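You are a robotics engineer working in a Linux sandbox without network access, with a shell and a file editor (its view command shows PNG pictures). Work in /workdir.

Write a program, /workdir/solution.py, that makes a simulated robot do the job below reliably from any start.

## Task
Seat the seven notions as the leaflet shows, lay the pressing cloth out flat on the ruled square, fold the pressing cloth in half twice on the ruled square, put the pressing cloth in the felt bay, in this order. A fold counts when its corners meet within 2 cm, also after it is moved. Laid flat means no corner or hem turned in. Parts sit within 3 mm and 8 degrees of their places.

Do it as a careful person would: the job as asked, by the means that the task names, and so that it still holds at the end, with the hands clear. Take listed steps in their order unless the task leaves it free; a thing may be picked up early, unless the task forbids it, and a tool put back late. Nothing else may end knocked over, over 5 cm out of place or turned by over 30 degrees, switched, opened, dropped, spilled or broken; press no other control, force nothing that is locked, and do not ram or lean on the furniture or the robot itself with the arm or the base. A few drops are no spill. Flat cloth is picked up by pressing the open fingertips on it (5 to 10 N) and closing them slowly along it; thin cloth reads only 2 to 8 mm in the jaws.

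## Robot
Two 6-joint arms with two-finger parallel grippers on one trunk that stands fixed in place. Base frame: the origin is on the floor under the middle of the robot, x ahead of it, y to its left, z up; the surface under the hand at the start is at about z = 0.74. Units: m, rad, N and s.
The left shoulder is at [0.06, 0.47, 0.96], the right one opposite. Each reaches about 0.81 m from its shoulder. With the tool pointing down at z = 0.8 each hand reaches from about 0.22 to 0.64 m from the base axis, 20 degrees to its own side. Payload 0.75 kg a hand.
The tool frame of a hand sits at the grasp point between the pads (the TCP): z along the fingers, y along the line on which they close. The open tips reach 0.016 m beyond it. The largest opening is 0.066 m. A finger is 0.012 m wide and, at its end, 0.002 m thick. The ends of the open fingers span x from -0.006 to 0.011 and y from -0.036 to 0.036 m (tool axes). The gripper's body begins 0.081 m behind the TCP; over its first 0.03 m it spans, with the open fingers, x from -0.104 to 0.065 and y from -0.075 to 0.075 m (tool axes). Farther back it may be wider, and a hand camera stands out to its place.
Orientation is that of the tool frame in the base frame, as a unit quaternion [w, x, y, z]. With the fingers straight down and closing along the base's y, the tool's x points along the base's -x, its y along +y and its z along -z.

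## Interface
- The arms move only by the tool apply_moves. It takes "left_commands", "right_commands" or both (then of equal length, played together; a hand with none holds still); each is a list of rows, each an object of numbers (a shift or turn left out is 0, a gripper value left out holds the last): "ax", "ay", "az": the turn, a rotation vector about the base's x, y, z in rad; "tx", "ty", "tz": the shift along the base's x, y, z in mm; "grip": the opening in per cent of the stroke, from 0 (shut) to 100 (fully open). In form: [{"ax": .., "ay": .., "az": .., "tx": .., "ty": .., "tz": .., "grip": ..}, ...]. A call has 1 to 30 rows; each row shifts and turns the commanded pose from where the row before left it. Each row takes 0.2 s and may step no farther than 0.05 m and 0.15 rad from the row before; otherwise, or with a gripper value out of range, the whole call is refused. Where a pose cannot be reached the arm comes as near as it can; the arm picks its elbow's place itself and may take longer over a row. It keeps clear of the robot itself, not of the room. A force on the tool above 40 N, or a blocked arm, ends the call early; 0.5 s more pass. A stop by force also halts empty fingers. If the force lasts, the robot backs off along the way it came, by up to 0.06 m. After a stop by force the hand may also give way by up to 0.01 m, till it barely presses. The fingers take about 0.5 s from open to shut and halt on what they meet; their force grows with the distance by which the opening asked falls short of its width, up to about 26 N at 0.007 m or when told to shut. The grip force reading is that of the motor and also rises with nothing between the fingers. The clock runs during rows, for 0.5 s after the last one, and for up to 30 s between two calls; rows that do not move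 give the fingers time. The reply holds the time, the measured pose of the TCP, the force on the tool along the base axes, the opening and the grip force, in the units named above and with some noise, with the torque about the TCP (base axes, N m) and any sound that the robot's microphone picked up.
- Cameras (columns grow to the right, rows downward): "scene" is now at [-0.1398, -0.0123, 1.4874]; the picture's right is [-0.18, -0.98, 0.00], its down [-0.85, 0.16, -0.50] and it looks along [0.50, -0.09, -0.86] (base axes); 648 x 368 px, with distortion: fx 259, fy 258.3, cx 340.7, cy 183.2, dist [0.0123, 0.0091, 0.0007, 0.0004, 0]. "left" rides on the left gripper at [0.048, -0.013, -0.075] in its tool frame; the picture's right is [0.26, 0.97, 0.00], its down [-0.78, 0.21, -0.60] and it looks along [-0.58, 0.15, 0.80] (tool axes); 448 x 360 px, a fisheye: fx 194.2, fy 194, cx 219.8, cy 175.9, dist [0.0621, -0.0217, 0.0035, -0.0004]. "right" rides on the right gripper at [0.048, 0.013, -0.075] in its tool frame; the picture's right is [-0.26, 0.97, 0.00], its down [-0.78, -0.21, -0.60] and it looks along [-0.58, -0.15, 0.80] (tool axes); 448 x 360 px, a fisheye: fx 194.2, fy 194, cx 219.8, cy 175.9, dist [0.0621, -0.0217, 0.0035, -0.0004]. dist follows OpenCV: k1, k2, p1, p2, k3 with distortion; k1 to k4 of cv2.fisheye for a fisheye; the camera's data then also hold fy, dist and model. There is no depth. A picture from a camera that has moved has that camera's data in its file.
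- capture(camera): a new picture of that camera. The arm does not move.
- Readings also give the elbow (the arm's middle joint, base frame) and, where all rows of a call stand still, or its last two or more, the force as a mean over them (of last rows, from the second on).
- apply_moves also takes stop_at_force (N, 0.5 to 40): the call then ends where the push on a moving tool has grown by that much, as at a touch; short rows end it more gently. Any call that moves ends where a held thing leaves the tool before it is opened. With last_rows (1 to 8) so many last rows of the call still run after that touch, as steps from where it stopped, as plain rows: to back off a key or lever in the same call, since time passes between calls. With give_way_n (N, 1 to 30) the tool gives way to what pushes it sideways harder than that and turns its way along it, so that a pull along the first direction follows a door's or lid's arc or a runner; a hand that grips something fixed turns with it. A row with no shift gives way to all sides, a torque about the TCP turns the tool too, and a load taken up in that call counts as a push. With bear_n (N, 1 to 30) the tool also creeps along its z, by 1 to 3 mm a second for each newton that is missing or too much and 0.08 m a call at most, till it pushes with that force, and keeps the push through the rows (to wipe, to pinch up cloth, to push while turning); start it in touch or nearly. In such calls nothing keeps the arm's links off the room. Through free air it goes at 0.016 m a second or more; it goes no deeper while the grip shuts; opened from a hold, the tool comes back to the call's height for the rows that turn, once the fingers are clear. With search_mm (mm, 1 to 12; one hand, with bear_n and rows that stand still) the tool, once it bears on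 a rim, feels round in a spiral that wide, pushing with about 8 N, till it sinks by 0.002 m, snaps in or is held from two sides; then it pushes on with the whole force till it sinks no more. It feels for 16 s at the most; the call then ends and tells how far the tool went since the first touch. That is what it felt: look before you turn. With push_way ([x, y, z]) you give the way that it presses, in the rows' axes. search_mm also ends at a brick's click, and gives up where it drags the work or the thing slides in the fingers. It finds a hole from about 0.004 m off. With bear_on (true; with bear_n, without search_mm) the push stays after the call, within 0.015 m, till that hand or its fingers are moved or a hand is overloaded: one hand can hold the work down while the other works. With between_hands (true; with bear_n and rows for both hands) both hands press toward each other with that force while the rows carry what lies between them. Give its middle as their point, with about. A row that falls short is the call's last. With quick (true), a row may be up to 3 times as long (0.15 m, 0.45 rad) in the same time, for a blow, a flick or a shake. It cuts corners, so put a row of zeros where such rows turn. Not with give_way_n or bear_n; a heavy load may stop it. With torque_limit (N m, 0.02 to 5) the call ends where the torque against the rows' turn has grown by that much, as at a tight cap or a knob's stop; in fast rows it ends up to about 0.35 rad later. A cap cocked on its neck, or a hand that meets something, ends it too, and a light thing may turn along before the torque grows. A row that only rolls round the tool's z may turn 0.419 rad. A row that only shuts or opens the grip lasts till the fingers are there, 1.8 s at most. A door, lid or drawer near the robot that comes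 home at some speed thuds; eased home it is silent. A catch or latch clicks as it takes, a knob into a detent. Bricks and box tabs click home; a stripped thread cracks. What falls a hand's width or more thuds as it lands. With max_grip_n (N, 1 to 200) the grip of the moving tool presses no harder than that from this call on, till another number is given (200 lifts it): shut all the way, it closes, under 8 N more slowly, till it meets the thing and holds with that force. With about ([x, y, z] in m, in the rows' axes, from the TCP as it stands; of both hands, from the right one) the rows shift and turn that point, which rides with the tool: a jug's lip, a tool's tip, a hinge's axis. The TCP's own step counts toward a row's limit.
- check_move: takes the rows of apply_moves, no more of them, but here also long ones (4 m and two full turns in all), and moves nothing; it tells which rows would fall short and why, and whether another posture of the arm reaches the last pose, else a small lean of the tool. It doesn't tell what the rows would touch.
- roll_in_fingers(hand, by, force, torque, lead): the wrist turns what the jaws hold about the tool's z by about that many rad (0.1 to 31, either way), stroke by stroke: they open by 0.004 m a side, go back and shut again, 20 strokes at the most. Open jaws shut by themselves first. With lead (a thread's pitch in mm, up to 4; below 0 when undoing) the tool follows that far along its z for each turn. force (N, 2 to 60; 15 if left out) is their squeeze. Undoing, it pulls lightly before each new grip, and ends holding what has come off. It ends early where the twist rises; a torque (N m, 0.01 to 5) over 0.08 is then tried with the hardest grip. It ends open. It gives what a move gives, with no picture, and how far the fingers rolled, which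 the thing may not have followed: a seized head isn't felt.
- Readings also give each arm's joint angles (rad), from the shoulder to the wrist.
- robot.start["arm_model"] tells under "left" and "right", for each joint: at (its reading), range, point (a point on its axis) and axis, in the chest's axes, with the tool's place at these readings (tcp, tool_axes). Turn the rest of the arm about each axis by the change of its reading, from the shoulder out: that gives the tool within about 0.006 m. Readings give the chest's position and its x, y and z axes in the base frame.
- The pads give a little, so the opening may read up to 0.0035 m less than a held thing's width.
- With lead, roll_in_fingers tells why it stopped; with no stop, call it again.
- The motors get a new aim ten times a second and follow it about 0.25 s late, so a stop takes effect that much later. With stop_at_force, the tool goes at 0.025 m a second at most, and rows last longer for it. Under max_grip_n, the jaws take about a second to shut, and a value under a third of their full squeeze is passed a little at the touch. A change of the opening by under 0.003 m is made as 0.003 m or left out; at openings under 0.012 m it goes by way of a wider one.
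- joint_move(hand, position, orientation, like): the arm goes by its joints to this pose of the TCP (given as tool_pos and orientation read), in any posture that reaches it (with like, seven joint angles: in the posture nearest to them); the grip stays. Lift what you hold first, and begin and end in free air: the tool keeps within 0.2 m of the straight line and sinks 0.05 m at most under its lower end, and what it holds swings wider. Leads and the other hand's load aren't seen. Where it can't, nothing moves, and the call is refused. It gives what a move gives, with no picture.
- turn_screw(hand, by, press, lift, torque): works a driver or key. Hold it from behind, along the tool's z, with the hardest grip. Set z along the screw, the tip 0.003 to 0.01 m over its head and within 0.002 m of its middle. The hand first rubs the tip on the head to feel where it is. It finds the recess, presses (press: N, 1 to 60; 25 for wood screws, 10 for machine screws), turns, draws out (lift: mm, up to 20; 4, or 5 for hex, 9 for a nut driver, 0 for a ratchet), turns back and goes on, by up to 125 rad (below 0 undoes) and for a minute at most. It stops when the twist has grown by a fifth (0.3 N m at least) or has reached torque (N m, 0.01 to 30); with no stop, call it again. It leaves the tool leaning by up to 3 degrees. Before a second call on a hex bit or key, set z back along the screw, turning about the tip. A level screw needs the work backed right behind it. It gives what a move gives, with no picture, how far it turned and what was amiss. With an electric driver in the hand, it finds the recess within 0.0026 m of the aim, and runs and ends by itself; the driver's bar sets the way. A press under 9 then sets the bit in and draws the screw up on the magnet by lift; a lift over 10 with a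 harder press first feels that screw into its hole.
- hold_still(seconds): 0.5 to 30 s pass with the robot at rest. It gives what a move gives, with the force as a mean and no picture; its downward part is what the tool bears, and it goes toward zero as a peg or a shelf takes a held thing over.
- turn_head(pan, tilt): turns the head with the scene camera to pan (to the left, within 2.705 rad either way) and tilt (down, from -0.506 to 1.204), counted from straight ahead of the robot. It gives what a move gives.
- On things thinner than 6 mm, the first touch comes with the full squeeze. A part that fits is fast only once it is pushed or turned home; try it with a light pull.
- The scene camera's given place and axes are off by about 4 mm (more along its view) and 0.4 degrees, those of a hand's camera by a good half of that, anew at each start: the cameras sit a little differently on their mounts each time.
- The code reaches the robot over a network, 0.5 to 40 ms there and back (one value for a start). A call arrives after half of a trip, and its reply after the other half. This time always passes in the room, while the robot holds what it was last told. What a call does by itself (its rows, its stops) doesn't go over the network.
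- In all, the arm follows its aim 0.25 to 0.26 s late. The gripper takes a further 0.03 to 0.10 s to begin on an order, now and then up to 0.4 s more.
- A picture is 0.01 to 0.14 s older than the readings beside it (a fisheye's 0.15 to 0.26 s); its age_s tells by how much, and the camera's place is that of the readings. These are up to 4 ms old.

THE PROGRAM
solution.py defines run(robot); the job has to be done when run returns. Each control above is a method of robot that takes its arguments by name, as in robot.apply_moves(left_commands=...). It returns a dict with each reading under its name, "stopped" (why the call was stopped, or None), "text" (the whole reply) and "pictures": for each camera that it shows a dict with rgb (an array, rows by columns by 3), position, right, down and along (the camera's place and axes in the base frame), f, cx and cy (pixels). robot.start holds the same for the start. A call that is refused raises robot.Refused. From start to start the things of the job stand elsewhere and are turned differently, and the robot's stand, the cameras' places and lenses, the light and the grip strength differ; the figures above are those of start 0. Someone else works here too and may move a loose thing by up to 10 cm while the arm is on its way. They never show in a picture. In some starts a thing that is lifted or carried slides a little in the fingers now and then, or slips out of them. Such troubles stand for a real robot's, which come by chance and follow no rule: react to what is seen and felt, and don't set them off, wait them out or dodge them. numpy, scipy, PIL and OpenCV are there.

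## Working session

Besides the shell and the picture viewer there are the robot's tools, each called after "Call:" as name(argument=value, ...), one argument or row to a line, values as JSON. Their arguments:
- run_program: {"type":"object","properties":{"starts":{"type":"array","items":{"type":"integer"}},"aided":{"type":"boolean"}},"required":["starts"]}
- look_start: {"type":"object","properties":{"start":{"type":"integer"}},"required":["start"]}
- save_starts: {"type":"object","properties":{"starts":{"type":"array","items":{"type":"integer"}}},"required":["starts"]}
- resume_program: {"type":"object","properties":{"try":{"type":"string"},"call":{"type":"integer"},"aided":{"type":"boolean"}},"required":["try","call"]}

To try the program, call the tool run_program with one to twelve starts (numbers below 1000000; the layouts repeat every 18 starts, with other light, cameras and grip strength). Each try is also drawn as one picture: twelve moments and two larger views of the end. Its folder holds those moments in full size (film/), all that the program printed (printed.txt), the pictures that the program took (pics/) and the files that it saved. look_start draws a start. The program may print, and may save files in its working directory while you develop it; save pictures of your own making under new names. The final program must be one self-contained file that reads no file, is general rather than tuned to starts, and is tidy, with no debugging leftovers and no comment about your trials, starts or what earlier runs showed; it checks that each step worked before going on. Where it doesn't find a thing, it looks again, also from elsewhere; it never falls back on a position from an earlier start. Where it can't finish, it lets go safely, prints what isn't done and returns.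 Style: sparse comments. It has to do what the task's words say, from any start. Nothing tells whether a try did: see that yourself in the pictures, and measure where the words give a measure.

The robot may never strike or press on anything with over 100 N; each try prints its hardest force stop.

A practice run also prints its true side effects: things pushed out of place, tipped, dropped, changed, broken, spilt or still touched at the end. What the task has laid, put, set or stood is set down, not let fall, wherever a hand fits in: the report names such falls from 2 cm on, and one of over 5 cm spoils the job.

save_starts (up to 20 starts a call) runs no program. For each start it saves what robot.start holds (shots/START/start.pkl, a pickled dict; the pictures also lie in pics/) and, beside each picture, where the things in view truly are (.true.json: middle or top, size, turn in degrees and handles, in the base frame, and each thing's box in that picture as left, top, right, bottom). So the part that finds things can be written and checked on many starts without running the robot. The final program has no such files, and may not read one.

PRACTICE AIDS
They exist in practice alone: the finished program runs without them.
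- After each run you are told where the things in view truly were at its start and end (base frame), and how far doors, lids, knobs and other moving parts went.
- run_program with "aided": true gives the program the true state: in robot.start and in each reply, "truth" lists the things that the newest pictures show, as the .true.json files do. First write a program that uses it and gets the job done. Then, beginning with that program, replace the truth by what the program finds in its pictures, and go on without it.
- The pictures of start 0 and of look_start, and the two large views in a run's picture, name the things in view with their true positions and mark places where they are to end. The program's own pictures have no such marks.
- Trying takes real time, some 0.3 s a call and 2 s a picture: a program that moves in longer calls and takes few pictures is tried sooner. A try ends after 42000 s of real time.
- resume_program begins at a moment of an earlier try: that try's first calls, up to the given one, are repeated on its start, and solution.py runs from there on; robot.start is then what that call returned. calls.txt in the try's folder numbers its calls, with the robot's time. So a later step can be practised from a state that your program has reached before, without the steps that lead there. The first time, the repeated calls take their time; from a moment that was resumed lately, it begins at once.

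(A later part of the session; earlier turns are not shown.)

```bash
cd /workdir && cat src/g_cloth.py src/h_fold.py; cat x.sh p.sh devhook.py common.py e49.py; cat build.py
```

```text
INSET = 0.022
HALF_HOLD = 0.125


def surroundings(rig):
    leaflet = rig.mat * Pose([MAT[0] / 2, 0, 0], turn([0, 0.35, 0]))
    return [PLATFORM, Solid(leaflet, [0, -0.24, 0], [0.05, 0.26, 0.29])] + rig.fixtures


def touching(p, yaw, lean):
    """The pose in which both fingertips touch the level of p, on either side of it."""
    R = tool_axes(yaw, lean * heading(yaw)[:2])
    return Pose(p - R @ [0.001, 0, TIP] + UP * 0.005 * abs(np.sin(lean)), R)


def pinch_pose(arm, p, ridge, width, solids, stray=0.45):
    """The easiest pose that pinches up a ridge through p, with its cost; None if there is none."""
    ridge = arm.outward(p) + wrap(ridge - arm.outward(p), np.pi)
    options = sorted(((lean ** 2 + 3 * off ** 2 + 0.1 * (ridge + off - arm.outward(p)) ** 2, ridge + off, lean)
                      for off in np.linspace(-stray, stray, 7) for lean in np.radians(np.arange(-19, 39, 3.8))))
    for cost, yaw, lean in options:
        pose = touching(p, yaw, lean)
        if arm.reaches(pose) and clearance(pose, width, solids) > 0.005:
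            pose.cost = cost
            return pose
    return None


def corner_pose(arm, corner, solids):
    return pinch_pose(arm, at_height(corner.p + INSET * corner.inward, TABLE), bearing(corner.inward), 0.05, solids)


def holds_cloth(arm):
    return 0.0007 < arm.width < 0.012


def press(rig, poses, widths, load=6.5):
    above = {arm: pose.shifted(UP * 0.008) for arm, pose in poses.items()}
    rig.move({arm: [pose.shifted(UP * 0.03), pose] for arm, pose in above.items()}, 0.02, widths)
    rig.settle(above, 0.0015, 4)
    return rig.play({arm: [pose.shifted(UP * z) for z in (0.005, 0.002, 0, 0, 0)] for arm, pose in poses.items()},
                    loads=np.array([0, 0, 0, 0.5, 1]) * load)


def gather(rig, poses, width, load=6.5, pace=0.006):
    """Shuts the fingers along the cloth under pressure, which a stopped call takes off."""
    press(rig, poses, dict.fromkeys(poses, width), load)
    for _ in range(6):
        if rig.grip(dict.fromkeys(poses, 0.0), int(max(arm.width for arm in poses) / pace) + 1):
            return
        rig.play({arm: [arm.pose.shifted(UP * (pose.p[2] - arm.pose.p[2]))] * 2 for arm, pose in poses.items()}, loads=load)


def pinch(rig, poses, width, by=0.02):
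    gather(rig, poses, width)
    rig.move({arm: arm.pose.shifted(UP * by) for arm in poses}, 0.008)
    return all(holds_cloth(arm) for arm in poses)


def survey(rig):
    rig.park(*rig.arms)
    rig.pause()
    return ClothMap(rig.scene(), rig.mat)


def hover(rig, poses, width=OPENING):
    """Takes the hands to where their cameras have these poses' fingertips in clear view."""
    routes = {}
    for arm, pose in poses.items():
        spot = pose.shifted(UP * 0.075)
        routes[arm] = [arm.pose.shifted(UP * np.clip(0.86 - arm.pose.p[2], 0, 0.2)), spot.shifted(UP * 0.05), spot]
    rig.move(routes, 0.035, dict.fromkeys(poses, width))


def corner_near(rig, arm, p, within=0.03):
    corners = ClothMap(look_on_mat(rig, arm), rig.mat, 0.001).corners(p, within)
    return corners[0] if corners else None


def fingertip(arm, p, yaw=None):
    """The pose in which the shut fingers end at p."""
    lean = arm.lean_to_reach(p + UP * TIP) - np.clip((0.26 - p[0]) / 0.04, 0, 1) * np.array([0.25, 0])
    R = tool_axes(arm.outward(p) if yaw is None else yaw, lean)
    return Pose(p - R @ [0.001, 0, TIP] + UP * 0.005 * np.sin(length(lean)), R)


def can_touch(arm, p):
    return length(arm.lean_to_reach(p + UP * TIP)) < 0.6 and p[0] > 0.21


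def put_finger(rig, arm, p, load=6.0):
    pose = fingertip(arm, p)
    rig.go(arm, [arm.pose.shifted(UP * np.clip(0.84 - arm.pose.p[2], 0, 0.2)), pose.shifted(UP * 0.08),
                 pose.shifted(UP * 0.03)], width=0.0, within=0.003)
    return rig.play({arm: [pose.shifted(UP * z) for z in (0.022, 0.012, 0.005, 0.001, 0, 0)]},
                    loads=np.array([0, 0, 0, 0, 0.5, 1]) * load)


def stroke(rig, arm, route, load=6.0, step=0.012):
    points = np.concatenate([np.linspace(a, b, int(length(b - a) / step) + 2)[1:] for a, b in zip(route, route[1:])])
    poses = [fingertip(arm, p) for p in itertools.takewhile(lambda p: can_touch(arm, p), points)]
    return bool(poses) and rig.play({arm: poses}, loads=load)


def lift(rig, *arms, by=0.05):
    rig.move({arm: arm.pose.shifted(UP * by) for arm in arms}, 0.02)


def slide(rig, route):
    """Draws the cloth along under a fingertip, with the arm that gets farthest and pulls rather than pushes."""
    def ease(arm):
        points = np.linspace(route[0], route[-1], 12)
        reached = len(list(itertools.takewhile(lambda p: can_touch(arm, p), points)))
        return reached - length(arm.lean_to_reach(route[-1] + UP * TIP))

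    arm = max(rig.arms, key=ease)
    if can_touch(arm, route[0]):
        rig.park(*(other for other in rig.arms if other is not arm))
        if put_finger(rig, arm, route[0]):
            stroke(rig, arm, route)
        lift(rig, arm)


def shift_cloth(rig, local, shift):
    """Slides the cloth, known by points on it in the mat's frame, by its leading side."""
    across = np.abs((local - local.mean(0)) @ [shift[1], -shift[0]]) / length(shift)
    depth = local @ unit(shift)
    lane = across < max(0.03, across.min() + 0.01)
    start = local[lane & (depth > depth[lane].max() - 0.025)].mean(0) - 0.008 * unit(shift)
    end = np.clip(start + shift, [-0.17, 2 * rig.cloth_y - 0.17], [0.16, 0.2])
    gate = [[0.09, 0.15]] if start[1] > 0.22 else []
    slide(rig, [rig.mat([x, y, 0]) for x, y in [start] + gate + [end]])


def bring_onto_mat(rig, middle, within):
    for _ in range(8):
        cloth = survey(rig)
        checks = find_checks(cloth.view, rig.mat)
        if checks is not None:
            local = rig.mat.local(checks)[:, :2]
            shift = np.add(middle, [0, rig.cloth_y]) - (local.min(0) + local.max(0)) / 2
            if length(shift) < within:
                return cloth
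            shift_cloth(rig, local, shift * (1 + 0.015 / length(shift)))
    raise Failed("the cloth could not be brought onto the ruled square")


def held_at(rig, x, z, inward, half=HALF_HOLD):
    """Both hands with a hem, x ahead of the middle of the ruled square and z above it.

    inward is the angle from the x axis at which the diagonals run into the cloth from the held corners.
    """
    poses = {}
    for arm in rig.arms:
        p = rig.mat([x, rig.cloth_y + arm.side * half, z])
        lean = arm.lean_to_reach(p + UP * 0.01, REACH + 0.005)
        lean = lean if length(lean) > 0.25 else 0.25 * heading(arm.outward(p))[:2]
        yaw = arm.outward(p) + np.clip(wrap(arm.twist - arm.side * inward - arm.outward(p)), -1.6, 1.6)
        R = tool_axes(yaw, lean)
        poses[arm] = Pose(p - R @ [0, 0, TIP - 0.004], R)
    return poses


def carry_hem(rig, stations, step=0.018):
    stations = [held_at(rig, *station) for station in stations]
    return rig.move({arm: [station[arm] for station in stations] for arm in rig.arms}, step)


def choose_pair(rig, corners):
    """Two neighbouring corners for the left and right hand, and the shift that brings both within reach."""
    solids, options = surroundings(rig), []
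    shifts = sorted(lattice(*[np.arange(-0.09, 0.091, 0.03)] * 2, [0]), key=length)
    for pair in itertools.permutations(corners[:4], 2):
        a, b = pair
        if length(a.p - b.p) > CLOTH + 0.015 or a.p[1] < b.p[1] - 0.04:
            continue
        for shift in shifts:
            moved = [Corner(corner.p + shift, corner.hems) for corner in pair]
            if length(shift) and any((np.abs(rig.mat.local(c.p)[:2]) > MAT / 2 - 0.02).any() for c in moved):
                continue
            poses = [corner_pose(arm, corner, solids) for arm, corner in zip(rig.arms, moved)]
            if None not in poses:
                cost = a.misfit + b.misfit + poses[0].cost + poses[1].cost + 0.7 * (not a.next_to(b)) + 6 * length(shift)
                options.append((cost, a, b, shift))
                break
    return min(options, key=lambda option: option[0])[1:] if options else None


def take_corner(rig, arm, corner, solids):
    for _ in range(4):
        pose = corner_pose(arm, corner, solids) or arm.over(at_height(corner.p, TABLE + TIP))
        hover(rig, {arm: pose})
        seen = corner_near(rig, arm, corner.p, 0.09)
        if seen is None:
            return False
        moved, corner = length(seen.p - corner.p), seen
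        pose = corner_pose(arm, corner, solids)
        if moved > 0.035:
            continue
        if pose is None:
            return False
        if pinch(rig, {arm: pose}, 0.05):
            arm.twist = yaw_and_lean(pose.R)[0] - bearing(corner.inward)
            return True
    return False


def take_two_corners(rig, a, b):
    """Takes the corners one after the other; the first is lifted aside to make room for the other hand."""
    orders = []
    for (first, own), (second, other) in itertools.permutations(zip(rig.arms, (a, b))):
        aside = other.p + 0.235 * unit(unit(own.p - other.p) + [0, 1.2 * first.side, 0])
        if length(a.p - b.p) > 0.235 and a.p[1] - b.p[1] > 0.19:
            aside = own.p
        orders.append((length(aside - rig.mat.p), first, own, aside, second, other))
    _, first, own, aside, second, other = min(orders, key=lambda order: order[0])
    if not take_corner(rig, first, own, surroundings(rig)):
        return False
    if aside is not own.p:
        yaw = yaw_and_lean(first.pose.R)[0]
        rig.move({first: [first.over(p + UP * 0.06, yaw) for p in (own.p, aside)]}, 0.015)
    return take_corner(rig, second, other, surroundings(rig) + hand_solids(first.pose)) and holds_cloth(first)


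def lay_out(rig, way):
    inward = np.pi / 2 + way * np.pi / 4
    x = np.clip(rig.mat.local((rig.left.pose.p + rig.right.pose.p) / 2)[0], -0.1, 0.05)
    if not carry_hem(rig, [(x, 0.12, inward, 0.12), (x, 0.31, inward), (-way * 0.19, 0.30, inward)]):
        return False
    rig.pause(1.0)
    path = [(-0.19, 0.27), (-0.1, 0.225), (0.0, 0.14), (0.1, 0.03), (0.135, 0.01)]
    return carry_hem(rig, [(way * x, z, inward) for x, z in path], 0.014)


def draw_along(rig, paths):
    """Presses shut fingertips on the cloth and takes it along these paths."""
    starts = {arm: path[0] for arm, path in paths.items()}
    hover(rig, starts, 0.0)
    done = press(rig, starts, dict.fromkeys(starts, 0.0)) and rig.play(paths, loads=6.0)
    lift(rig, *paths)
    return done


def cloth_place(rig):
    """Where the spread cloth is to lie: on the ruled square, with its corners in reach."""
    return rig.mat * flat_pose(max(0.412 - rig.mat.p[0], -0.012), rig.cloth_y, 0, 0)


def square_up(rig, corners):
    """Draws the spread cloth to its place by the two corners that lead."""
    place = cloth_place(rig)
    shifts = place(CLOTH / 2 * np.array([[-1, 1, 0], [-1, -1, 0], [1, -1, 0], [1, 1, 0]])) - [c.p for c in corners]
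    shifts[:, 1:] = shifts[:, 1].mean(), 0
    paths = {}
    for arm, near, far in zip(rig.arms, (0, 1), (3, 2)):
        lead = far if shifts[near, 0] > 0 else near
        spot, shift = corners[lead].p + 0.05 * corners[lead].inward, shifts[near] * 1.1
        paths[arm] = [fingertip(arm, spot + shift * t) for t in np.linspace(0, 1, 8)]
    return draw_along(rig, paths)
P = dict(inset=0.016, width=0.066, load=10.0, pace=0.044, taut=0.002, top=0.165, back=(0.38, 0.2), end=0.012, drag=0.04)


def apart(poses, width=0.0):
    a, b = poses.values()
    return min(clearance(a, width, hand_solids(b)), clearance(b, width, hand_solids(a)))


class Crease:
    """Pinches up both ends of a fold line, lets the halves hang together and lays them down trailing."""

    def __init__(self, rig, left, right, way, finish):
        self.rig, self.way = rig, way
        self.along = unit(at_height(right - left, 0))
        self.ahead = np.cross(UP, self.along)
        self.ends = {rig.left: at_height(left, TABLE) + P["inset"] * self.along,
                     rig.right: at_height(right, TABLE) - P["inset"] * self.along}
        self.finish = (finish - (left + right) / 2) @ self.ahead
        self.start = self.finish - way * (0.135 + P["drag"])
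        for least in np.arange(0.1, 0.7, 0.03):
            self.poses = {arm: self.astride(arm, least) for arm in rig.arms}
            if apart(self.poses, OPENING) > 0.02:
                break

    def astride(self, arm, least):
        for lean in np.arange(least, 0.62, 0.03):
            pose = touching(self.ends[arm], bearing(arm.side * self.along), lean)
            if arm.reaches(pose, REACH):
                break
        return pose

    def at(self, x, z, back=0.0):
        poses = {}
        for arm, pose in self.poses.items():
            tip = pose([0, 0, TIP]) + self.ahead * x + UP * z - arm.side * self.along * P["taut"]
            yaw, lean = yaw_and_lean(pose.R)
            for more in np.arange(0, 0.5, 0.02):
                R = tool_axes(yaw, lean + (more * heading(arm.outward(tip)) - self.way * back * self.ahead)[:2])
                poses[arm] = Pose(tip - R @ [0, 0, TIP], R)
                if arm.reaches(poses[arm]):
                    break
        return poses

    def carry(self, *stations):
        poses = [self.at(*station) for station in stations]
        return self.rig.move({arm: [station[arm] for station in poses] for arm in self.poses}, 0.012)

    def take(self):
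        gather(self.rig, self.poses, P["width"], P["load"], P["pace"])

    def hang(self):
        self.carry((0, 0.03), (0, P["top"] - 0.02), (self.start, P["top"], P["back"][0]))
        self.rig.pause(1.0)

    def lay(self):
        rig = self.rig
        path = [(0.0, 0.14), (0.35, 0.105), (0.62, 0.07), (0.87, 0.028), (1.0, P["end"])]
        self.carry(*[(self.start + (self.finish - self.start) * t, z, np.interp(t, [0.5, 1], P["back"])) for t, z in path])
        rig.let_go(rig.arms, 0.03, 5)
        rig.move({arm: [arm.pose.shifted(UP * z + self.way * self.ahead * 0.012) for z in (0.04, 0.1)] for arm in rig.arms}, 0.015)


def turn_strip(rig, corners, goal):
    """Turns the once folded cloth a quarter turn under two fingertips, so that its fold lies on the left."""
    centre = np.mean([corner.p for corner in corners], 0)
    angle = wrap(bearing(rig.mat.R[:, 0]) - bearing(corners[0].p + corners[3].p - corners[1].p - corners[2].p))
    paths = {}
    for arm, corner, middle in zip(rig.arms, corners, (0.6, 0.2)):
        spot = corner.p + np.array([0.04, 0.035]) @ corner.hems[::-arm.side]
        paths[arm] = [fingertip(arm, centre + (goal - centre) * min(1, 1.6 * t) + turn(UP * angle * t) @ (spot - centre) * (1 + 0.02 * min(1, 4 * t)),
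                                arm.outward(spot) + angle * (t - middle)) for t in np.linspace(0, 1, 28)]
    return draw_along(rig, paths)
#!/bin/bash
cd /workdir; cat common.py $1 > e.py; python3 build.py e.py $2
#!/bin/bash
# p.sh eN.py RUN 'params'
cd /workdir; (echo "$3"; cat $1) > ep.py; ./x.sh ep.py $2
import pickle, traceback, time
np.set_printoptions(precision=4,suppress=True,linewidth=170)
LOG=[]; RIG=None
_init=Rig.__init__
def _spy_init(s,r):
    global RIG
    _init(s,r); RIG=s
Rig.__init__=_spy_init
class Spy:
    def __init__(s,r): s.r=r; s.start=r.start; s.Refused=r.Refused; s.n=0; s.truth={}; s.note(r.start); s.clock=0
    def note(s,rep):
        for t in rep.get('truth',None) or []: s.truth[t['name']]=t
    def __getattr__(s,k):
        f=getattr(s.r,k)
        def g(**kw):
            rep=f(**kw); s.n+=1; s.note(rep); s.clock=rep.get('clock',s.clock)
            if k!='check_move' and (rep['stopped'] or 'out of reach' in rep['text']):
                print('   [call',s.n,'stop]',rep['stopped'],[l[:150] for l in rep['text'].split('\n') if 'out of reach' in l])
            if 'sound' in rep['text'] or 'heard' in rep['text']: print('   [call',s.n,']',[l[:150] for l in rep['text'].split('\n') if 'sound' in l or 'heard' in l])
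            return rep
        return g
def keep(tag,view,**extra):
    v=copy.copy(view); d=dict(tag=tag,scale=0.85,mat=None if RIG is None or RIG.mat is None else (RIG.mat.p,RIG.mat.R),call=SPY.n,jpg=cv2.imencode('.png',np.clip(v.rgb*0.85,0,255).round().astype(np.uint8))[1].tobytes(),p=v.pose.p,R=v.pose.R,focal=v.focal,centre=v.centre,dist=v.dist,fisheye=v.fisheye,truth=copy.deepcopy(SPY.truth),**extra)
    if hasattr(v,'mount'): d['mount']=(v.mount.p,v.mount.R); d['opening']=v.opening
    LOG.append(d)
def state(rig):
    return dict(mat=(rig.mat.p.tolist(),rig.mat.R.tolist()),fix=(rig.scene_fix.p.tolist(),rig.scene_fix.R.tolist()),gains={k:v.tolist() for k,v in rig.gains.items()},arms=[(a.errors.tolist(),a.doubt.tolist(),a.mount_error.tolist()) for a in rig.arms])
def restore(rig,s):
    rig.mat=Pose(*s['mat']); rig.scene_fix=Pose(*s['fix']); rig.gains.update({k:np.array(v) for k,v in s.get('gains',{}).items()})
    for a,(e,d,m) in zip(rig.arms,s['arms']): a.errors=np.array(e); a.doubt=np.array(d); a.mount_error=np.array(m); a.pose=a.true(a.q)
STATES={}
def mark(rig,tag):
    STATES[SPY.n]=state(rig); print('== call',SPY.n,'t',SPY.clock,tag)
BRIEF=[]
def devrun(robot,body):
    global SPY
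    import io, contextlib
    SPY=Spy(robot); out=io.StringIO()
    with contextlib.redirect_stdout(out):
        try: body(SPY)
        except Failed as e: print(traceback.format_exc()[-1500:]); BRIEF.append('FAILED '+str(e))
        except Exception: print(traceback.format_exc()[-2500:]); BRIEF.append(traceback.format_exc()[-700:])
    pickle.dump((LOG,STATES),open('log.pkl','wb')); open('log.txt','w').write(out.getvalue())
    print('\n'.join(BRIEF) if BRIEF else out.getvalue())
import sys
_scene=Rig.scene; _lom=look_on_mat
def _tag(): 
    f=sys._getframe(2)
    return f.f_code.co_name+'<'+f.f_back.f_code.co_name
def _s(rig):
    v=_scene(rig); keep('scene '+_tag(),v); return v
Rig.scene=_s
def look_on_mat(rig,arm):
    v=_lom(rig,arm); keep(arm.name[0].upper()+' '+_tag(),v,sure=v.sure); return v
def DEV(tag,cams=''):
    keep(tag,_scene(RIG)); t=SPY.truth.get('pressing cloth')
    for a in RIG.arms:
        if a.name[0] in cams: keep(a.name[0].upper()+' '+tag,RIG.look(a))
    if t: print(SPY.n,tag,(1e3*(np.array(t['own_corners'])-SPY.truth['ruled square']['top'])).round().astype(int).tolist(),t['lies_open'],t['top_z'],[a.width for a in RIG.arms])
def resume(robot):
    rig=Rig(robot); restore(rig,STATE); _scene(rig)
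    return rig,rig.left,rig.right
def begin(robot):
    rig=Rig(robot); L,R=rig.arms
    rig.park(L,R); calibrate_scene(rig); calibrate_arm(rig,R); rig.park(R); calibrate_arm(rig,L); mark(rig,'calibrated')
    return rig,L,R
def run(robot): devrun(robot,body)
_pinch=pinch; PICS=False
def pinch(rig,poses,*a,**k):
    r=_pinch(rig,poses,*a,**k)
    for arm,pose in poses.items():
        y,l=yaw_and_lean(pose.R)
        print(SPY.n,'pinch',arm.name,(1e3*rig.mat.local(pose([0,0,TIP]))).round(),'yaw',round(np.degrees(y)),'lean',round(np.degrees(length(l))),'drift',(1e3*(arm.pose.p-pose.p)).round(),'w',arm.width,r)
        if PICS: keep(arm.name[0].upper()+' pinched',rig.look(arm))
    return r
def tip_pose(arm,p,yaw=None,margin=0.0):
    lean=arm.lean_to_reach(p+UP*TIP,REACH-margin)
    R=tool_axes(arm.outward(p) if yaw is None else yaw,lean)
    return Pose(p-R@[0.001,0,TIP]+UP*0.005*np.sin(length(lean)),R)
def put(rig,arm,pose,load,width=0.0):
    rig.move({arm:[arm.pose.shifted(UP*np.clip(0.82-arm.pose.p[2],0,1)),pose.shifted(UP*0.06),pose.shifted(UP*0.025)]},0.03,{arm:width})
    rig.settle({arm:pose.shifted(UP*0.025)},0.002,3)
    rig.play({arm:[pose.shifted(UP*z) for z in (0.018,0.01,0.004,0.001,0,0)]},loads=np.array([0,0,0,0,0.5,1])*load)
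def closeup(rig,arm,p,tag):
    pose=arm.over(at_height(p,0.82)-0.02*heading(arm.outward(p)))
    rig.go(arm,[arm.pose.shifted(UP*np.clip(0.82-arm.pose.p[2],0,1)),pose],width=OPENING,within=0.01); v=look_on_mat(rig,arm); LOG[-1]['tag']=tag; LOG[-1]['spot']=p
    t=SPY.truth['pressing cloth']; C=(1e3*(np.array(t['own_corners'])-SPY.truth['ruled square']['top'])).round().astype(int)
    print(SPY.n,tag,C[np.argmin(length(C-1e3*rig.mat.local(p)))].tolist(),t['lies_open'])
def wipe(rig,arm,a,b,load,width=0.0,yaw=None):
    put(rig,arm,tip_pose(arm,a,yaw),load,width)
    n=int(length(b-a)/0.006)
    ok=rig.play({arm:[tip_pose(arm,p,yaw) for p in np.linspace(a,b,n)]},loads=load)
    rig.move({arm:arm.pose.shifted(UP*0.05)},0.02)
def flick(rig,arm,a,out,yaw,load=4):
    put(rig,arm,tip_pose(arm,a,yaw),load,0.014)
    w=np.linspace(0.014,0.066,12)
    rig.play({arm:[tip_pose(arm,a+out*(x-0.014)/2,yaw) for x in w]},{arm:w},loads=load)
    rig.move({arm:arm.pose.shifted(UP*0.05)},0.02)
def own(rig,i=None):
    C=np.array(SPY.truth['pressing cloth']['own_corners'])-SPY.truth['ruled square']['top']+rig.mat.p
    return C if i is None else C[i]
def sides(rig):
    C=own(rig); return (1e3*length((C-np.roll(C,-1,0))[:,:2])).round().tolist()
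WATCH=set()
def watch(name,cams=''):
    f=globals()[name]
    def g(*a,**k):
        r=f(*a,**k); DEV('mid '+name,cams)
        print('      tips',[(1e3*RIG.mat.local(tip_of(x))).round().astype(int).tolist() for x in RIG.arms]); return r
    globals()[name]=g
_tip=ClothMap.tip
def loud_tips():
    def t(s,c,w):
        r=_tip(s,c,w)
        if s.view.fisheye: print('   tip',None if r is None else (1e3*s.mat.local(r)[:2]).round().tolist(),s.view.sure)
        return r
    ClothMap.tip=t
def gaps(rig):
    C=own(rig); print('gaps',{f'{i}{j}':(round(1e3*length((C[i]-C[j])[:2])),round(1e3*length(C[i]-C[j]))) for i,j in itertools.combinations(range(4),2) if length(C[i]-C[j])<0.12})
def mm(p): return (1e3*RIG.mat.local(p)).round().astype(int).tolist()
def loud_loads():
    f=Rig.play
    def g(s,paths,grips=None,loads=0.0,**k):
        r=f(s,paths,grips,loads,**k)
        if np.any(loads):
            print('   load',[(a.name[0],mm(P[0]([0,0,TIP])),mm(P[-1]([0,0,TIP])),(1e3*(tip_of(a)-P[-1]([0,0,TIP]))).round(1).tolist(),a.force.tolist()) for a,P in paths.items()])
        return r
    Rig.play=g
def watchm(cls,name,cams=''):
    f=getattr(cls,name)
    def g(*a,**k):
        r=f(*a,**k); DEV('mid '+name,cams)
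        print('      tips',[mm(tip_of(x)) for x in RIG.arms],r); return r
    setattr(cls,name,g)
_sq=ClothMap.square_corner
def loud_square():
    def t(s,*a):
        r=_sq(s,*a)
        if s.view.fisheye: print('   square',mm(a[0].p)[:2],None if r is None else (mm(r.p)[:2],mm(r.tip)[:2]),s.view.sure)
        return r
    ClothMap.square_corner=t
def loud_crease(rig,c,tag):
    print('  ',tag,[mm(p)[:2] for p in c.ends.values()],[(int(np.degrees(yaw_and_lean(p.R)[0])),int(np.degrees(length(yaw_and_lean(p.R)[1])))) for p in c.poses.values()])
    hover(rig,c.poses); [look_on_mat(rig,a) for a in rig.arms]
    c.take(); DEV('shut'); c.hang(); DEV('hanging'); keep('held',rig.look(rig.right)); c.lay(); rig.park(*rig.arms); DEV('laid'); gaps(rig); mark(rig,tag)
def where(n):
    t=SPY.truth[[k for k in SPY.truth if k.endswith(n.name) or k==n.name.replace(' ',' cotton ')][0]]
    return np.array(t['centre'])-SPY.truth['ruled square']['top']+RIG.mat.p-UP*n.height/2,t
_ch=check_hold
def check_hold(arm,n,view):
    r=_ch(arm,n,view); LOG[-1].update(tag='hand '+n.name,name=n.name,hold=(n.hold.p,n.hold.R))
    if not r or n.fitted.share<0.7 or where(n)[1]['tilt']>4: print(SPY.n,'hold',arm.name[0],r,arm.width,(1e3*n.hold.p).round(1),round(n.fitted.share,2) if r else '',(1e3*(n.pose.p-where(n)[0])).round(1),where(n)[1]['tilt'])
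    return r
_spot=spot
def spot(n,v,*a):
    r=_spot(n,v,*a); LOG[-1].update(tag='spot '+n.name); e=1e3*((n.pose.p if r is None else r.p)-where(n)[0])
    if r is None or length(e[:2])>2.5: print(SPY.n,'spot',n.name,r is not None,e.round(1),where(n)[1]['tilt'])
    return r
_fn=find_notions
def find_notions(rig,N,near=None):
    k=SPY.n; _fn(rig,N,near); print(SPY.n,'found',SPY.n-k,[(n.name[:5],None if n.pose is None else int(1e3*length(n.pose.p-where(n)[0]))) for n in N if not n.seated])
SUM=[]
def loud(name):
    f=globals()[name]
    def g(rig,*a):
        r=f(rig,*a); n=[x for x in a if isinstance(x,Notion)][0]
        if name=='seat_notion': LOG[-1]['tag']='seated '+n.name
        if not r or name=='seat_notion':
            p,t=where(n); s=f"{SPY.n} {name} {n.name} {r} {(1e3*(p-rig.tray(n.seat))).round(1)} tilt {t['tilt']} yaw {t['yaw']}"; print(s); SUM.append(f"{SPY.n}{name[0]}:{n.name[:3]}{'' if r else ' FAIL'}"+(f" {length(1e3*(p-rig.tray(n.seat))):.0f}mm t{t['tilt']}" if r else '')+(f" y{t['yaw']:.0f}" if 'tape' in n.name else '')); STATES[SPY.n]=state(rig)
        return r
    globals()[name]=g
loud('seat_notion'); loud('hand_over')
def body(robot):
    rig,L,R=begin(robot) if 'STATE' not in globals() else resume(robot)
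    try: seat_notions(rig); rig.park(L,R); mark(rig,'seated')
    finally: BRIEF.append(' | '.join(SUM))
import sys, glob, pickle
src="\n\n".join(open(f).read() for f in sorted(glob.glob('/workdir/src/*.py')))
if len(sys.argv)>1:
    src+="\n\n"+open('/workdir/devhook.py').read()+"\n\n"
    if len(sys.argv)>2:
        S=pickle.load(open(glob.glob(f'/workdir/runs/{sys.argv[2]}*/log.pkl')[0],'rb'))[1]
        src+="STATE="+repr(S[max(S)])+"\n"
    src+=open(sys.argv[1]).read()
open('/workdir/solution.py','w').write(src)
compile(src,'solution','exec')
```

```bash
cd /workdir && cat nv.py t_z.py t_det.py; ls runs | tail -15; grep -h "spot" runs/085*/log.txt | head -40
```

```text
from dev import *
# nv.py RUN TAGS [slice]: hand views with the held notion's outline
V=[v for r in sys.argv[1].split(',') for v in views(r) if v.fisheye and v.tag.startswith(tuple(sys.argv[2].split(',')))]
if len(sys.argv)>3: V=eval('V['+sys.argv[3]+']')
N={n.name:n for n in the_notions()}; ims=[]
for v in V:
    im=big(v.rgb,2)
    if hasattr(v,'hold'):
        n=N[v.name]; p=v.pose*v.mount.inverse()*Pose(*v.hold); dots(im,v.project(n.outline(v,p)[0]),2,(0,255,0),0.9)
    ims.append(label(cv2.resize(im[::-1,::-1][200:,190:710],None,fx=0.6,fy=0.6,interpolation=cv2.INTER_AREA),f'{v.call} {v.tag}'))
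show('a',montage(ims,5,1.0))
from dev import *
ims=[]; N=the_notions()
def add(run,call,i,half=0.06):
    for v in views(run):
        if v.call in call and v.fisheye:
            c=tpos(v,NAMES[i]); im,_=zoom(v,c,half,200); ims.append(label(im,f'{run[9:]} {v.call} {v.tag[:6]}'))
exec(sys.argv[1]); show('a',montage(ims,8,1.0))
from dev import *
def sets():
    for r in ['084_start0','084_start2','084_start3','084_start5','084_start7','084_start11']:
        V=[v for v in views(r) if v.fisheye]; cur=[]
        for v in V:
            if 'find_notions' in v.tag: v.clear=in_clear(v); cur.append(v)
            elif cur: yield r,cur; cur=[]
        if cur: yield r,cur
if __name__=='__main__':
  N=the_notions()
  for r,V in sets():
    if len(V)<6 and V[0].call>60: continue
    print(r,V[0].call,len(V))
    for i in (0,1,2):
        p=tpos(V[-1],NAMES[i])-UP*0.02; row=[]
        for v in V:
            way=v.pose.p-p; slant=length(way[:2])/way[2]
            if slant>0.25 and length(way)<0.4:
                pts=p+0.0148*heading(bearing(way)+np.linspace(-0.6,0.6,5))+UP*(0.021-0.002/slant); uv=v.project(pts)
                if sample(v.clear,uv).min()>0.5: row.append(f"{slant:.1f}:{np.median(sample(v.rgb,uv),0).round().astype(int)}")
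        print('  ',NAMES[i][:5],' '.join(row[:7]))
084_start3
084_start5
084_start7
085_start1
085_start10
085_start12
085_start13
085_start14
085_start2
085_start3
085_start4
085_start5
085_start6
085_start8
085_start9
112 spot red reel True [-3.5  1.2 -0.1] 0
117 spot red reel True [-3.4  0.5 -0.9] 0
256 spot thimble True [-3.1  1.3  2.6] 0
261 spot thimble True [-3.2  1.1  2.2] 0
291 spot thimble True [-2.7 -2.3  3.4] 0
321 spot tape measure True [-2.8 -0.2 -1.7] 0
325 spot tape measure True [-3.6 -0.3 -1.2] 0
395 spot pincushion True [-2.8 -1.4 -0.9] 0
398 spot pincushion True [-2.2 -2.3 -2.3] 0
422 spot pincushion True [-2.  -2.   2.5] 0
464 spot pincushion True [-1.9 -1.9  2.8] 0
311 spot tape measure True [-3.7 -0.3  0.5] 0
331 spot thimble True [-1.9 -2.   2.6] 0
430 spot pincushion True [-2.3 -1.6  0. ] 0
433 spot pincushion True [-2.4 -1.1 -0.2] 0
508 spot pincushion True [ 2.6 -1.1 -0.9] 0
548 spot pincushion True [ 2.3 -1.9 -1.5] 0
552 spot pincushion True [ 2.1 -2.1 -0.4] 0
671 spot pincushion True [-2.1 -1.8  2.3] 0
751 spot pincushion True [-2.2 -1.7  2.1] 0
150 spot red reel True [ 2.9  1.  -1.1] 0
154 spot red reel True [ 3.   0.8 -1.3] 0
608 spot pincushion False [ 0.3 -0.3 -0.2] 0
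711 spot pincushion True [-2.7  0.2  2.7] 0
118 spot red reel True [ 2.7  0.8 -1.2] 0
181 spot black reel True [ 2.5  0.3 -1.3] 0
187 spot black reel True [ 2.6  0.4 -1.5] 0
265 spot thimble True [2.5 1.6 0.6] 0
270 spot thimble True [2.4 1.6 0.6] 0
522 spot chalk pen False [ 1.3  0.5 -0.8] 0
547 spot chalk pen False [ 1.4  1.4 -1.1] 0
585 spot chalk pen False [ 2.1  1.3 -0.5] 0
621 spot chalk pen False [ 1.8  1.3 -0.1] 0
649 spot chalk pen False [ 1.3  1.7 -1.2] 0
703 spot chalk pen True [ 2.   2.3 -3.2] 0
51 spot blue reel False [97.6 17.4 -2.8] 0
506 spot thimble False [-14.4  -7.3   2.5] 94
129 spot red reel False [ 2.8 39.2 -2.1] 0
635 spot chalk pen False [-0.6 -0.5 -0.7] 0
52 spot blue reel True [ 2.5 -0.6 -2.2] 0
```

```bash
cd /workdir && cat dev.py | head -70; cat > t_spot.py <<'E'
from dev import *
import glob,os
N=the_notions(); ims=[]
for r in sorted(glob.glob('runs/08[45]*')):
    r=os.path.basename(r)
    for v in views(r):
        if v.tag=='spot chalk pen':
            n=N[6]; v.clear=in_clear(v); p=tpos(v,NAMES[6])-UP*n.height/2
            f=n.fit(v,v.clear,Pose(p,np.eye(3)),[0.003,0.003,0.001,0,0,0],[6,4,2,2])
            g=n.fit(v,v.clear,Pose(p,np.eye(3)),[0.003,0.003,0.001,0,0,0],[6,4,2,2],0.044)
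            uv=v.project(f.pose(np.array([[0,0,0.058],[0.003,0,0.058],[-0.003,0,0.058],[0,0.003,0.058],[0,-0.003,0.058]])))
            print(r,v.call,round(f.shown,2),round(f.share,2),round(g.shown,2),round(g.share,2),(1e3*(g.pose.p-f.pose.p)).round(1),np.median(sample(v.rgb,uv),0).round())
            if len(ims)<16 and r[:3]=='085': ims.append(label(zoom(v,p+UP*0.04,0.04,200)[0],f'{r[9:]} {v.call}'))
show('a',montage(ims,8,1.0))
E
python3 t_spot.py
```

```text
import glob, pickle, json, sys
def source(parts=None):
    return "\n\n".join(open(f).read() for f in sorted(glob.glob('/workdir/src/*.py')) if parts is None or f.split('/')[-1][0] in parts)
exec(compile(source(),'merged','exec'))
open('/workdir/view/merged.py','w').write(source())
from mont import montage
np.set_printoptions(precision=4,suppress=True,linewidth=170)
def loadpic(f):
    p=json.load(open(f[:-4]+'.json')); p['rgb']=cv2.imread(f)[:,:,::-1].copy(); return p
def show(f,rgb): cv2.imwrite('/workdir/view/'+f+'.png',np.ascontiguousarray(np.clip(rgb,0,255).astype(np.uint8)[:,:,::-1]))
def truth(s):
    t={}
    for c in ['scene','left','right']:
        for th in json.load(open(f'/workdir/shots/{s}/pics/000_{c}.true.json'))['things']: t[th['name']]=th
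    return t
def shot(s): return pickle.load(open(f'/workdir/shots/{s}/start.pkl','rb'))
def qR(q): return Rotation.from_quat([q[1],q[2],q[3],q[0]]).as_matrix()
def big(rgb,S): return cv2.resize(np.clip(rgb,0,255).astype(np.uint8),None,fx=S,fy=S,interpolation=cv2.INTER_CUBIC)
def dots(im,uv,S,col=(255,0,0),r=1):
    for u in np.reshape(uv,(-1,2)):
        if np.all(abs(u)<5000): cv2.circle(im,tuple((((u+0.5)*S-0.5)*16).astype(int)),int(r*16),col,-1,cv2.LINE_AA,4)
def views(run):
    L,S=pickle.load(open((glob.glob(f'/workdir/runs/{run}/log.pkl')+glob.glob(f'/workdir/runs/{run}*/log.pkl'))[0],'rb')); out=[]
    for d in L:
        v=View.__new__(View); v.opening=OPENING; v.rgb=cv2.imdecode(np.frombuffer(d['jpg'],np.uint8),1).astype(np.float32)/d.get('scale',1); v.pose=Pose(d['p'],d['R'])
        for k in d:
            if k not in ('p','R','jpg'): setattr(v,k,d[k])
        if 'mount' in d: v.mount=Pose(*d['mount'])
        v.mat=Pose(*d['mat']) if d.get('mat') else Pose(*S[max(S)]['mat']) if S else None
        out.append(v)
    return out
def topview(v,xs,ys,cell,z=TABLE): return Plan(xs,ys,cell,z).draw(v)[::-1,::-1].copy()
def label(im,t):
    im=np.ascontiguousarray(np.clip(im,0,255).astype(np.uint8)); cv2.putText(im,str(t),(3,14),0,0.45,(255,255,0),1); return im
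def upright(v): return v.rgb[::-1,::-1] if v.fisheye else v.rgb
def zoom(v,c,half=0.04,n=240):
    z=unit(c-v.pose.p); x=unit(np.cross(z,UP)); y=np.cross(z,x)
    g=np.linspace(-half,half,n); pts=c+g[None,:,None]*x+g[:,None,None]*y
    return np.clip(cv2.remap(v.rgb,v.project(pts).astype(np.float32),None,cv2.INTER_CUBIC),0,255).astype(np.uint8), pts
def tpos(v,n,key='centre'): return np.array(v.truth[n][key])+v.mat.p-v.truth['ruled square']['top']
NAMES=['blue cotton reel','red cotton reel','black cotton reel','tailors thimble','round tape measure','little pincushion','chalk pen']
084_start0 630 1.0 0.76 1.0 0.84 [ 0.5  0.1 -0.3] [176.  99. 116.]
084_start0 633 1.0 0.75 1.0 0.77 [ 0.5 -0.1 -0.9] [166.  76.  94.]
084_start0 654 1.0 0.83 1.0 0.92 [ 0.1 -0.  -0. ] [222. 187. 198.]
084_start0 657 1.0 0.86 1.0 0.81 [ 0.1 -0.  -0.1] [196. 157. 166.]
084_start11 591 1.0 0.82 1.0 0.88 [ 0.3 -0.3 -0.8] [217. 121. 139.]
084_start11 594 1.0 0.7 1.0 0.62 [ 0.3 -0.3 -0.8] [143.  68.  77.]
084_start11 618 1.0 0.88 1.0 0.96 [ 0.1  0.3 -0.4] [256. 218. 224.]
084_start11 621 1.0 0.86 1.0 0.88 [ 0.1  0.4 -0.7] [245. 203. 209.]
084_start7 665 1.0 0.78 1.0 0.96 [ 0.9 -0.2 -1.9] [189.  93. 111.]
084_start7 668 1.0 0.75 1.0 0.69 [ 0.3 -0.2 -0.8] [163.  79.  92.]
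084_start7 690 1.0 0.85 1.0 0.84 [ 0.2  0.2 -0.4] [242. 204. 219.]
084_start7 694 1.0 0.86 1.0 0.85 [ 0.2  0.2 -0.5] [200. 154. 166.]
085_start10 543 1.0 0.74 1.0 0.69 [0.1 0.  0. ] [218. 140. 164.]
085_start10 547 1.0 0.73 1.0 0.77 [ 0.1  0.  -0.2] [165.  88. 108.]
085_start10 571 1.0 0.78 1.0 0.92 [-0. -0.  0.] [233. 213. 221.]
085_start10 576 1.0 0.84 1.0 0.88 [ 0.1  0.4 -0.6] [202. 164. 173.]
085_start12 484 1.0 0.71 1.0 0.8 [ 0.  -0.2 -0.2] [204. 104. 125.]
085_start12 490 1.0 0.82 1.0 0.73 [ 1.5 -0.3 -2.8] [186.  88. 105.]
085_start12 513 1.0 0.88 1.0 1.0 [-0.1  0.1 -0.1] [237. 196. 210.]
085_start12 518 1.0 0.73 1.0 0.85 [ 0.3  0.2 -0.7] [189. 140. 155.]
085_start3 516 1.0 0.66 1.0 0.52 [0.8 0.3 1.1] [179.  87. 104.]
085_start3 519 1.0 0.68 1.0 0.64 [0.7 0.1 0.7] [184.  87. 102.]
085_start3 522 1.0 0.64 1.0 0.58 [-0.2 -0.1 -0.2] [150.  70.  80.]
085_start3 697 0.73 1.0 0.48 1.0 [ 0.3 -0.   0.3] [144.  89. 101.]
085_start3 703 1.0 0.72 1.0 0.73 [-0.1 -0.   0.3] [114.  57.  64.]
085_start6 635 1.0 0.55 1.0 0.42 [ 0.4 -0.2  0.2] [179.  89.  99.]
085_start8 447 1.0 0.78 1.0 0.84 [ 0.2 -0.  -0. ] [202. 125. 143.]
085_start8 450 1.0 0.72 1.0 0.69 [ 0.4  0.1 -0.4] [140.  66.  77.]
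085_start8 473 1.0 0.78 1.0 0.88 [ 0.1  0.2 -0.5] [234. 208. 217.]
085_start8 478 1.0 0.91 1.0 0.88 [ 0.3  0.3 -0.8] [189. 147. 157.]
085_start9 581 1.0 0.74 1.0 0.77 [ 0.9 -0.4 -1.6] [200. 106. 125.]
085_start9 585 1.0 0.66 1.0 0.77 [ 1.  -0.4 -1.9] [161.  73.  88.]
085_start9 612 1.0 0.75 1.0 0.84 [-0.2  0.7 -0.5] [197. 172. 179.]
085_start9 619 1.0 0.82 1.0 0.81 [ 0.3  0.6 -1.3] [189. 147. 160.]
```

View /workdir/view/a.png

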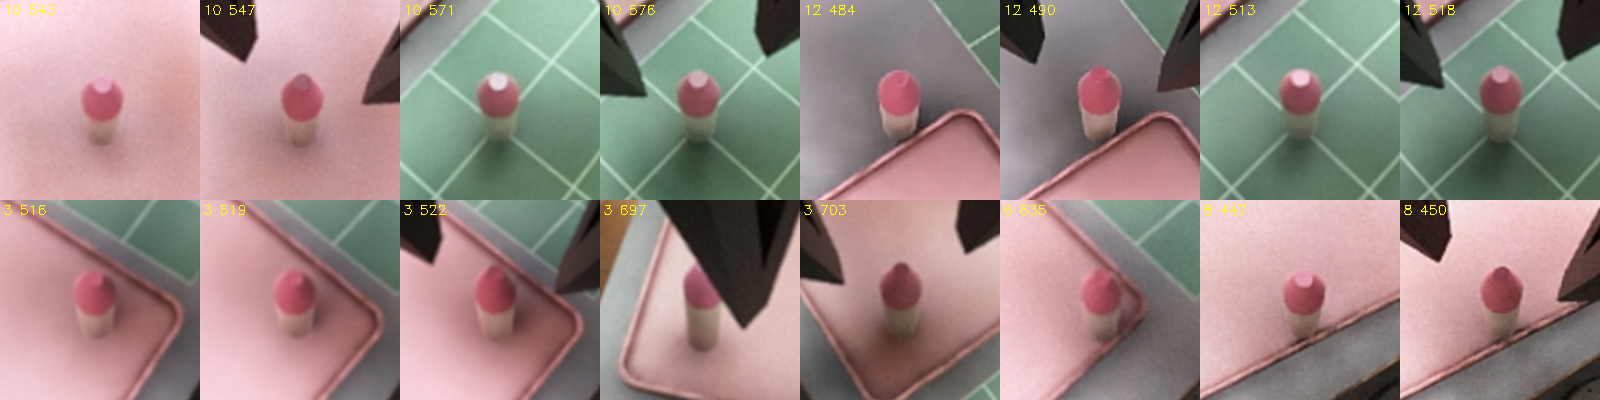

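```bash
cd /workdir && cat > t_spot2.py <<'E'
from dev import *
import glob,os
N=the_notions(); rng=np.random.default_rng(0); res={n.name:([],[]) for n in N}
def rose(r,g,b): return (r+b-2*g)/(r+g+20)/0.2
for r in sorted(glob.glob('runs/085*')):
    r=os.path.basename(r)
    for v in views(r):
        if v.tag.startswith('spot '):
            i=[n.name for n in N].index(v.tag[5:]); n=N[i]; v.clear=in_clear(v); p=tpos(v,NAMES[i])-UP*n.height/2
            if v.truth[NAMES[i]]['tilt']>5 or length(p-v.pose.p)>0.25: continue
            for k in range(2):
                q=p+(0.002*heading(rng.uniform(0,7)) if k==0 else rng.uniform(0.035,0.07)*heading(rng.uniform(0,7)))
                f=n.fit(v,v.clear,Pose(q,np.eye(3)),[0.003,0.003,0.001,0,0,0],[6,4,2,2])
                if f.shown<0.7: continue
                x,y,z=f.pose.p; plan=Plan((x-0.04,x+0.04),(y-0.04,y+0.04),0.001,z)
                out=[f.share]
                for cue in [n.cue]+([rose] if i==6 else []):
                    m=copy.copy(n); m.cue=cue; vv=copy.copy(v); vv.clear=np.ones_like(v.clear); a,s=m.response(vv,plan); out.append(a[38:43,38:43].max())
                res[n.name][k].append(out)
for k,(a,b) in res.items():
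    a,b=np.array(a),np.array(b); print(k,len(a),'true min/5%/med',np.percentile(a,[0,5,50],0).T.round(2).tolist(),'false max/95%',np.percentile(b,[100,95],0).T.round(2).tolist())
E
python3 t_spot2.py
```

```text
blue reel 49 true min/5%/med [[0.76, 0.82, 0.89], [0.0, 0.88, 0.93]] false max/95% [[0.24, 0.22], [0.23, -0.03]]
red reel 50 true min/5%/med [[0.28, 0.77, 0.86], [-0.3, 0.9, 0.94]] false max/95% [[0.23, 0.22], [0.0, -0.03]]
black reel 60 true min/5%/med [[0.34, 0.8, 0.89], [0.78, 0.88, 0.94]] false max/95% [[0.29, 0.26], [-0.03, -0.04]]
thimble 45 true min/5%/med [[0.66, 0.75, 0.84], [-0.54, 0.67, 0.98]] false max/95% [[0.44, 0.37], [0.83, 0.72]]
tape measure 50 true min/5%/med [[0.33, 0.71, 0.94], [0.82, 0.97, 0.99]] false max/95% [[0.28, 0.25], [0.0, -0.01]]
pincushion 115 true min/5%/med [[0.6, 0.68, 0.84], [0.62, 0.63, 0.66]] false max/95% [[0.53, 0.4], [0.34, 0.11]]
chalk pen 22 true min/5%/med [[0.51, 0.56, 0.73], [0.29, 0.32, 0.42], [0.79, 0.8, 0.88]] false max/95% [[0.33, 0.31], [0.12, 0.1], [0.33, 0.09]]
```

```bash
cd /workdir && cat t_det2.py; python3 - <<'E'
import re
s=open('src/f_notion_sight.py').read()
s=s.replace('''def magenta(r, g, b):
    return np.clip((np.minimum(r, b) - g) / (r + 30), 0, 0.3) / 0.12
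''','''def rose(r, g, b):
    return (r + b - 2 * g - 3 * np.maximum(g - b, 0)) / (r + g + 20) / 0.2
''').replace('pen, magenta,','pen, rose,').replace('share > 0.55 and','share > 0.48 and')
open('src/f_notion_sight.py','w').write(s)
s=open('src/e_tray_sight.py').read()
s=s.replace('fit.sure, fit.shown = fit.near > max(45, 0.65 * shown), shown','fit.sure, fit.shown = fit.near > max(40, 0.5 * shown), shown')
open('src/e_tray_sight.py','w').write(s)
E
cat > t_det3.py <<'E'
from dev import *
import glob,os
class R: pass
for r in sorted(glob.glob('runs/085*'))+['runs/084_start0','runs/084_start7','runs/084_start11']:
    r=os.path.basename(r); V=[v for v in views(r) if v.fisheye]; cur=[]
    for v in V:
        if 'find_notions' in v.tag or 'clear_look<find_n' in v.tag: v.clear=in_clear(v); cur.append(v)
        elif cur: break
    rig=R(); rig.mat=v.mat; t=v.truth['fitting tray']; rig.tray=flat_pose(*tpos(v,'fitting tray','top' if 'top' in t else 'centre')[:2],np.radians(t['yaw']),TABLE+BOARD)
    plan=floor_plan(rig); row=[]
    for k in (3,len(cur)):
        N=the_notions(); identify(N,cur[:k],plan)
        row.append([None if n.pose is None else int(1e3*length((n.pose.p-tpos(cur[k-1],m))[:2])) for n,m in zip(N,NAMES)])
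    n=N[6]
    print(r,len(cur),row,[(round(a,2),int(1e3*length((p.p-tpos(cur[-1],NAMES[6]))[:2]))) for a,p in sightings(n,cur,plan,8)])
E
time python3 t_det3.py
```

```text
from t_det import *
class R: pass
import time
for r,V in sets():
    if len(V)<4 and V[0].call>60: continue
    rig=R(); rig.mat=V[0].mat; t=V[-1].truth
    c=tpos(V[-1],'felt bay','top'); rig.tray=flat_pose(c[0]-0.065,c[1],0,TABLE+BOARD); plan=floor_plan(rig)
    for k in sorted({3,min(len(V),6),len(V)}):
        t0=time.time(); out=[]; N=the_notions()
        P=[tpos(V[-1],nm)-UP*n.height/2 for nm,n in zip(NAMES,N)]
        for i,n in enumerate(N):
            if i in (1,2): continue
            S=sightings(n,V[:k],plan,8); row=[]
            for sc,p in S[:6]:
                d=[length((p.p-q)[:2]) for q in P]; j=int(np.argmin(d)); ok=d[j]<0.006 and (j==i or (i==0 and j<3))
                if ok and P[j][1]<rig.mat.p[1]-0.2: continue
                if not ok and d[j]<0.03 and (P[j][1]<rig.mat.p[1]-0.2 or N[j].radius>n.radius): continue
                row.append((f'{sc:.2f}'+(str(j)+str(thread_colour(V[:k],p.p))[:3] if i==0 else '')) if ok else f'X{sc:.2f}@{(1e2*rig.mat.local(p.p)[:2]).round().astype(int)}')
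            if i==0 or P[i][1]>rig.mat.p[1]-0.2: out.append(n.name[:2]+':'+','.join(row[:4]))
        print(r[9:],V[0].call,k,' | '.join(out),round(time.time()-t0))Traceback (most recent call last):
  File "/workdir/t_det3.py", line 9, in <module>
    rig=R(); rig.mat=v.mat; t=v.truth['fitting tray']; rig.tray=flat_pose(*tpos(v,'fitting tray','top' if 'top' in t else 'centre')[:2],np.radians(t['yaw']),TABLE+BOARD)
                              ~~~~~~~^^^^^^^^^^^^^^^^
KeyError: 'fitting tray'

real	0m0.745s
user	0m0.863s
sys	0m0.087s
```

```bash
cd /workdir && sed -i "s/t=v.truth\['fitting tray'\]; rig.tray=.*/c=tpos(cur[0],'felt bay','top'); rig.tray=flat_pose(c[0]-0.065,c[1],0,TABLE+BOARD)/" t_det3.py && time python3 t_det3.py
```

```text
085_start1 3 [[1, 3, 1, 0, 0, 0, 0], [1, 3, 1, 0, 0, 0, 0]] [(np.float64(0.24), 0)]
085_start10 4 [[None, 3, 2, 3, 3, 3, 3], [1, 3, 1, 3, 3, 3, 3]] [(np.float64(0.6), 3)]
085_start12 4 [[0, 2, None, 0, 0, 0, 1], [1, 2, 1, 0, 0, 0, 3]] [(np.float64(0.4), 3)]
085_start13 4 [[0, 1, 0, 1, 2, 1, None], [1, 1, 0, 1, 2, 1, 2]] [(np.float64(0.48), 2)]
085_start14 15 [[2, 3, None, 0, 2, 2, 1], [2, 3, None, 0, 2, 1, 2]] [(np.float64(0.67), 2)]
085_start2 3 [[0, 1, 0, 1, 1, 1, 0], [0, 1, 0, 1, 1, 1, 0]] [(np.float64(0.51), 0)]
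085_start3 5 [[2, 3, None, 3, 1, 1, 1], [2, 4, 2, 4, 2, 1, 1]] [(np.float64(0.5), 1)]
085_start4 4 [[None, 1, None, 0, 1, 0, 1], [2, 2, 2, 0, 1, 1, 1]] [(np.float64(0.63), 1)]
085_start5 3 [[0, 1, 2, 0, 0, 0, 1], [0, 1, 2, 0, 0, 0, 1]] [(np.float64(0.4), 1)]
085_start6 7 [[1, 2, None, 0, 0, 0, 0], [1, 2, 2, 0, 0, 0, 0]] [(np.float64(0.43), 0)]
085_start8 7 [[2, None, 0, None, 0, 0, None], [2, 0, 1, 0, 0, 0, 1]] [(np.float64(0.44), 1)]
085_start9 3 [[2, 1, 1, 1, 2, 2, 3], [2, 1, 1, 1, 2, 2, 3]] [(np.float64(0.24), 3)]
084_start0 3 [[1, 3, None, 1, 0, 1, 0], [1, 3, None, 1, 0, 1, 0]] [(np.float64(0.58), 0)]
084_start7 4 [[1, 0, 1, 0, 1, 0, 0], [2, 0, 1, 0, 1, 0, 0]] [(np.float64(0.71), 0)]
084_start11 3 [[0, 2, 0, 0, 0, 0, 3], [0, 2, 0, 0, 0, 0, 3]] [(np.float64(0.36), 3)]
real	1m1.370s
user	1m1.257s
sys	0m1.159s
```

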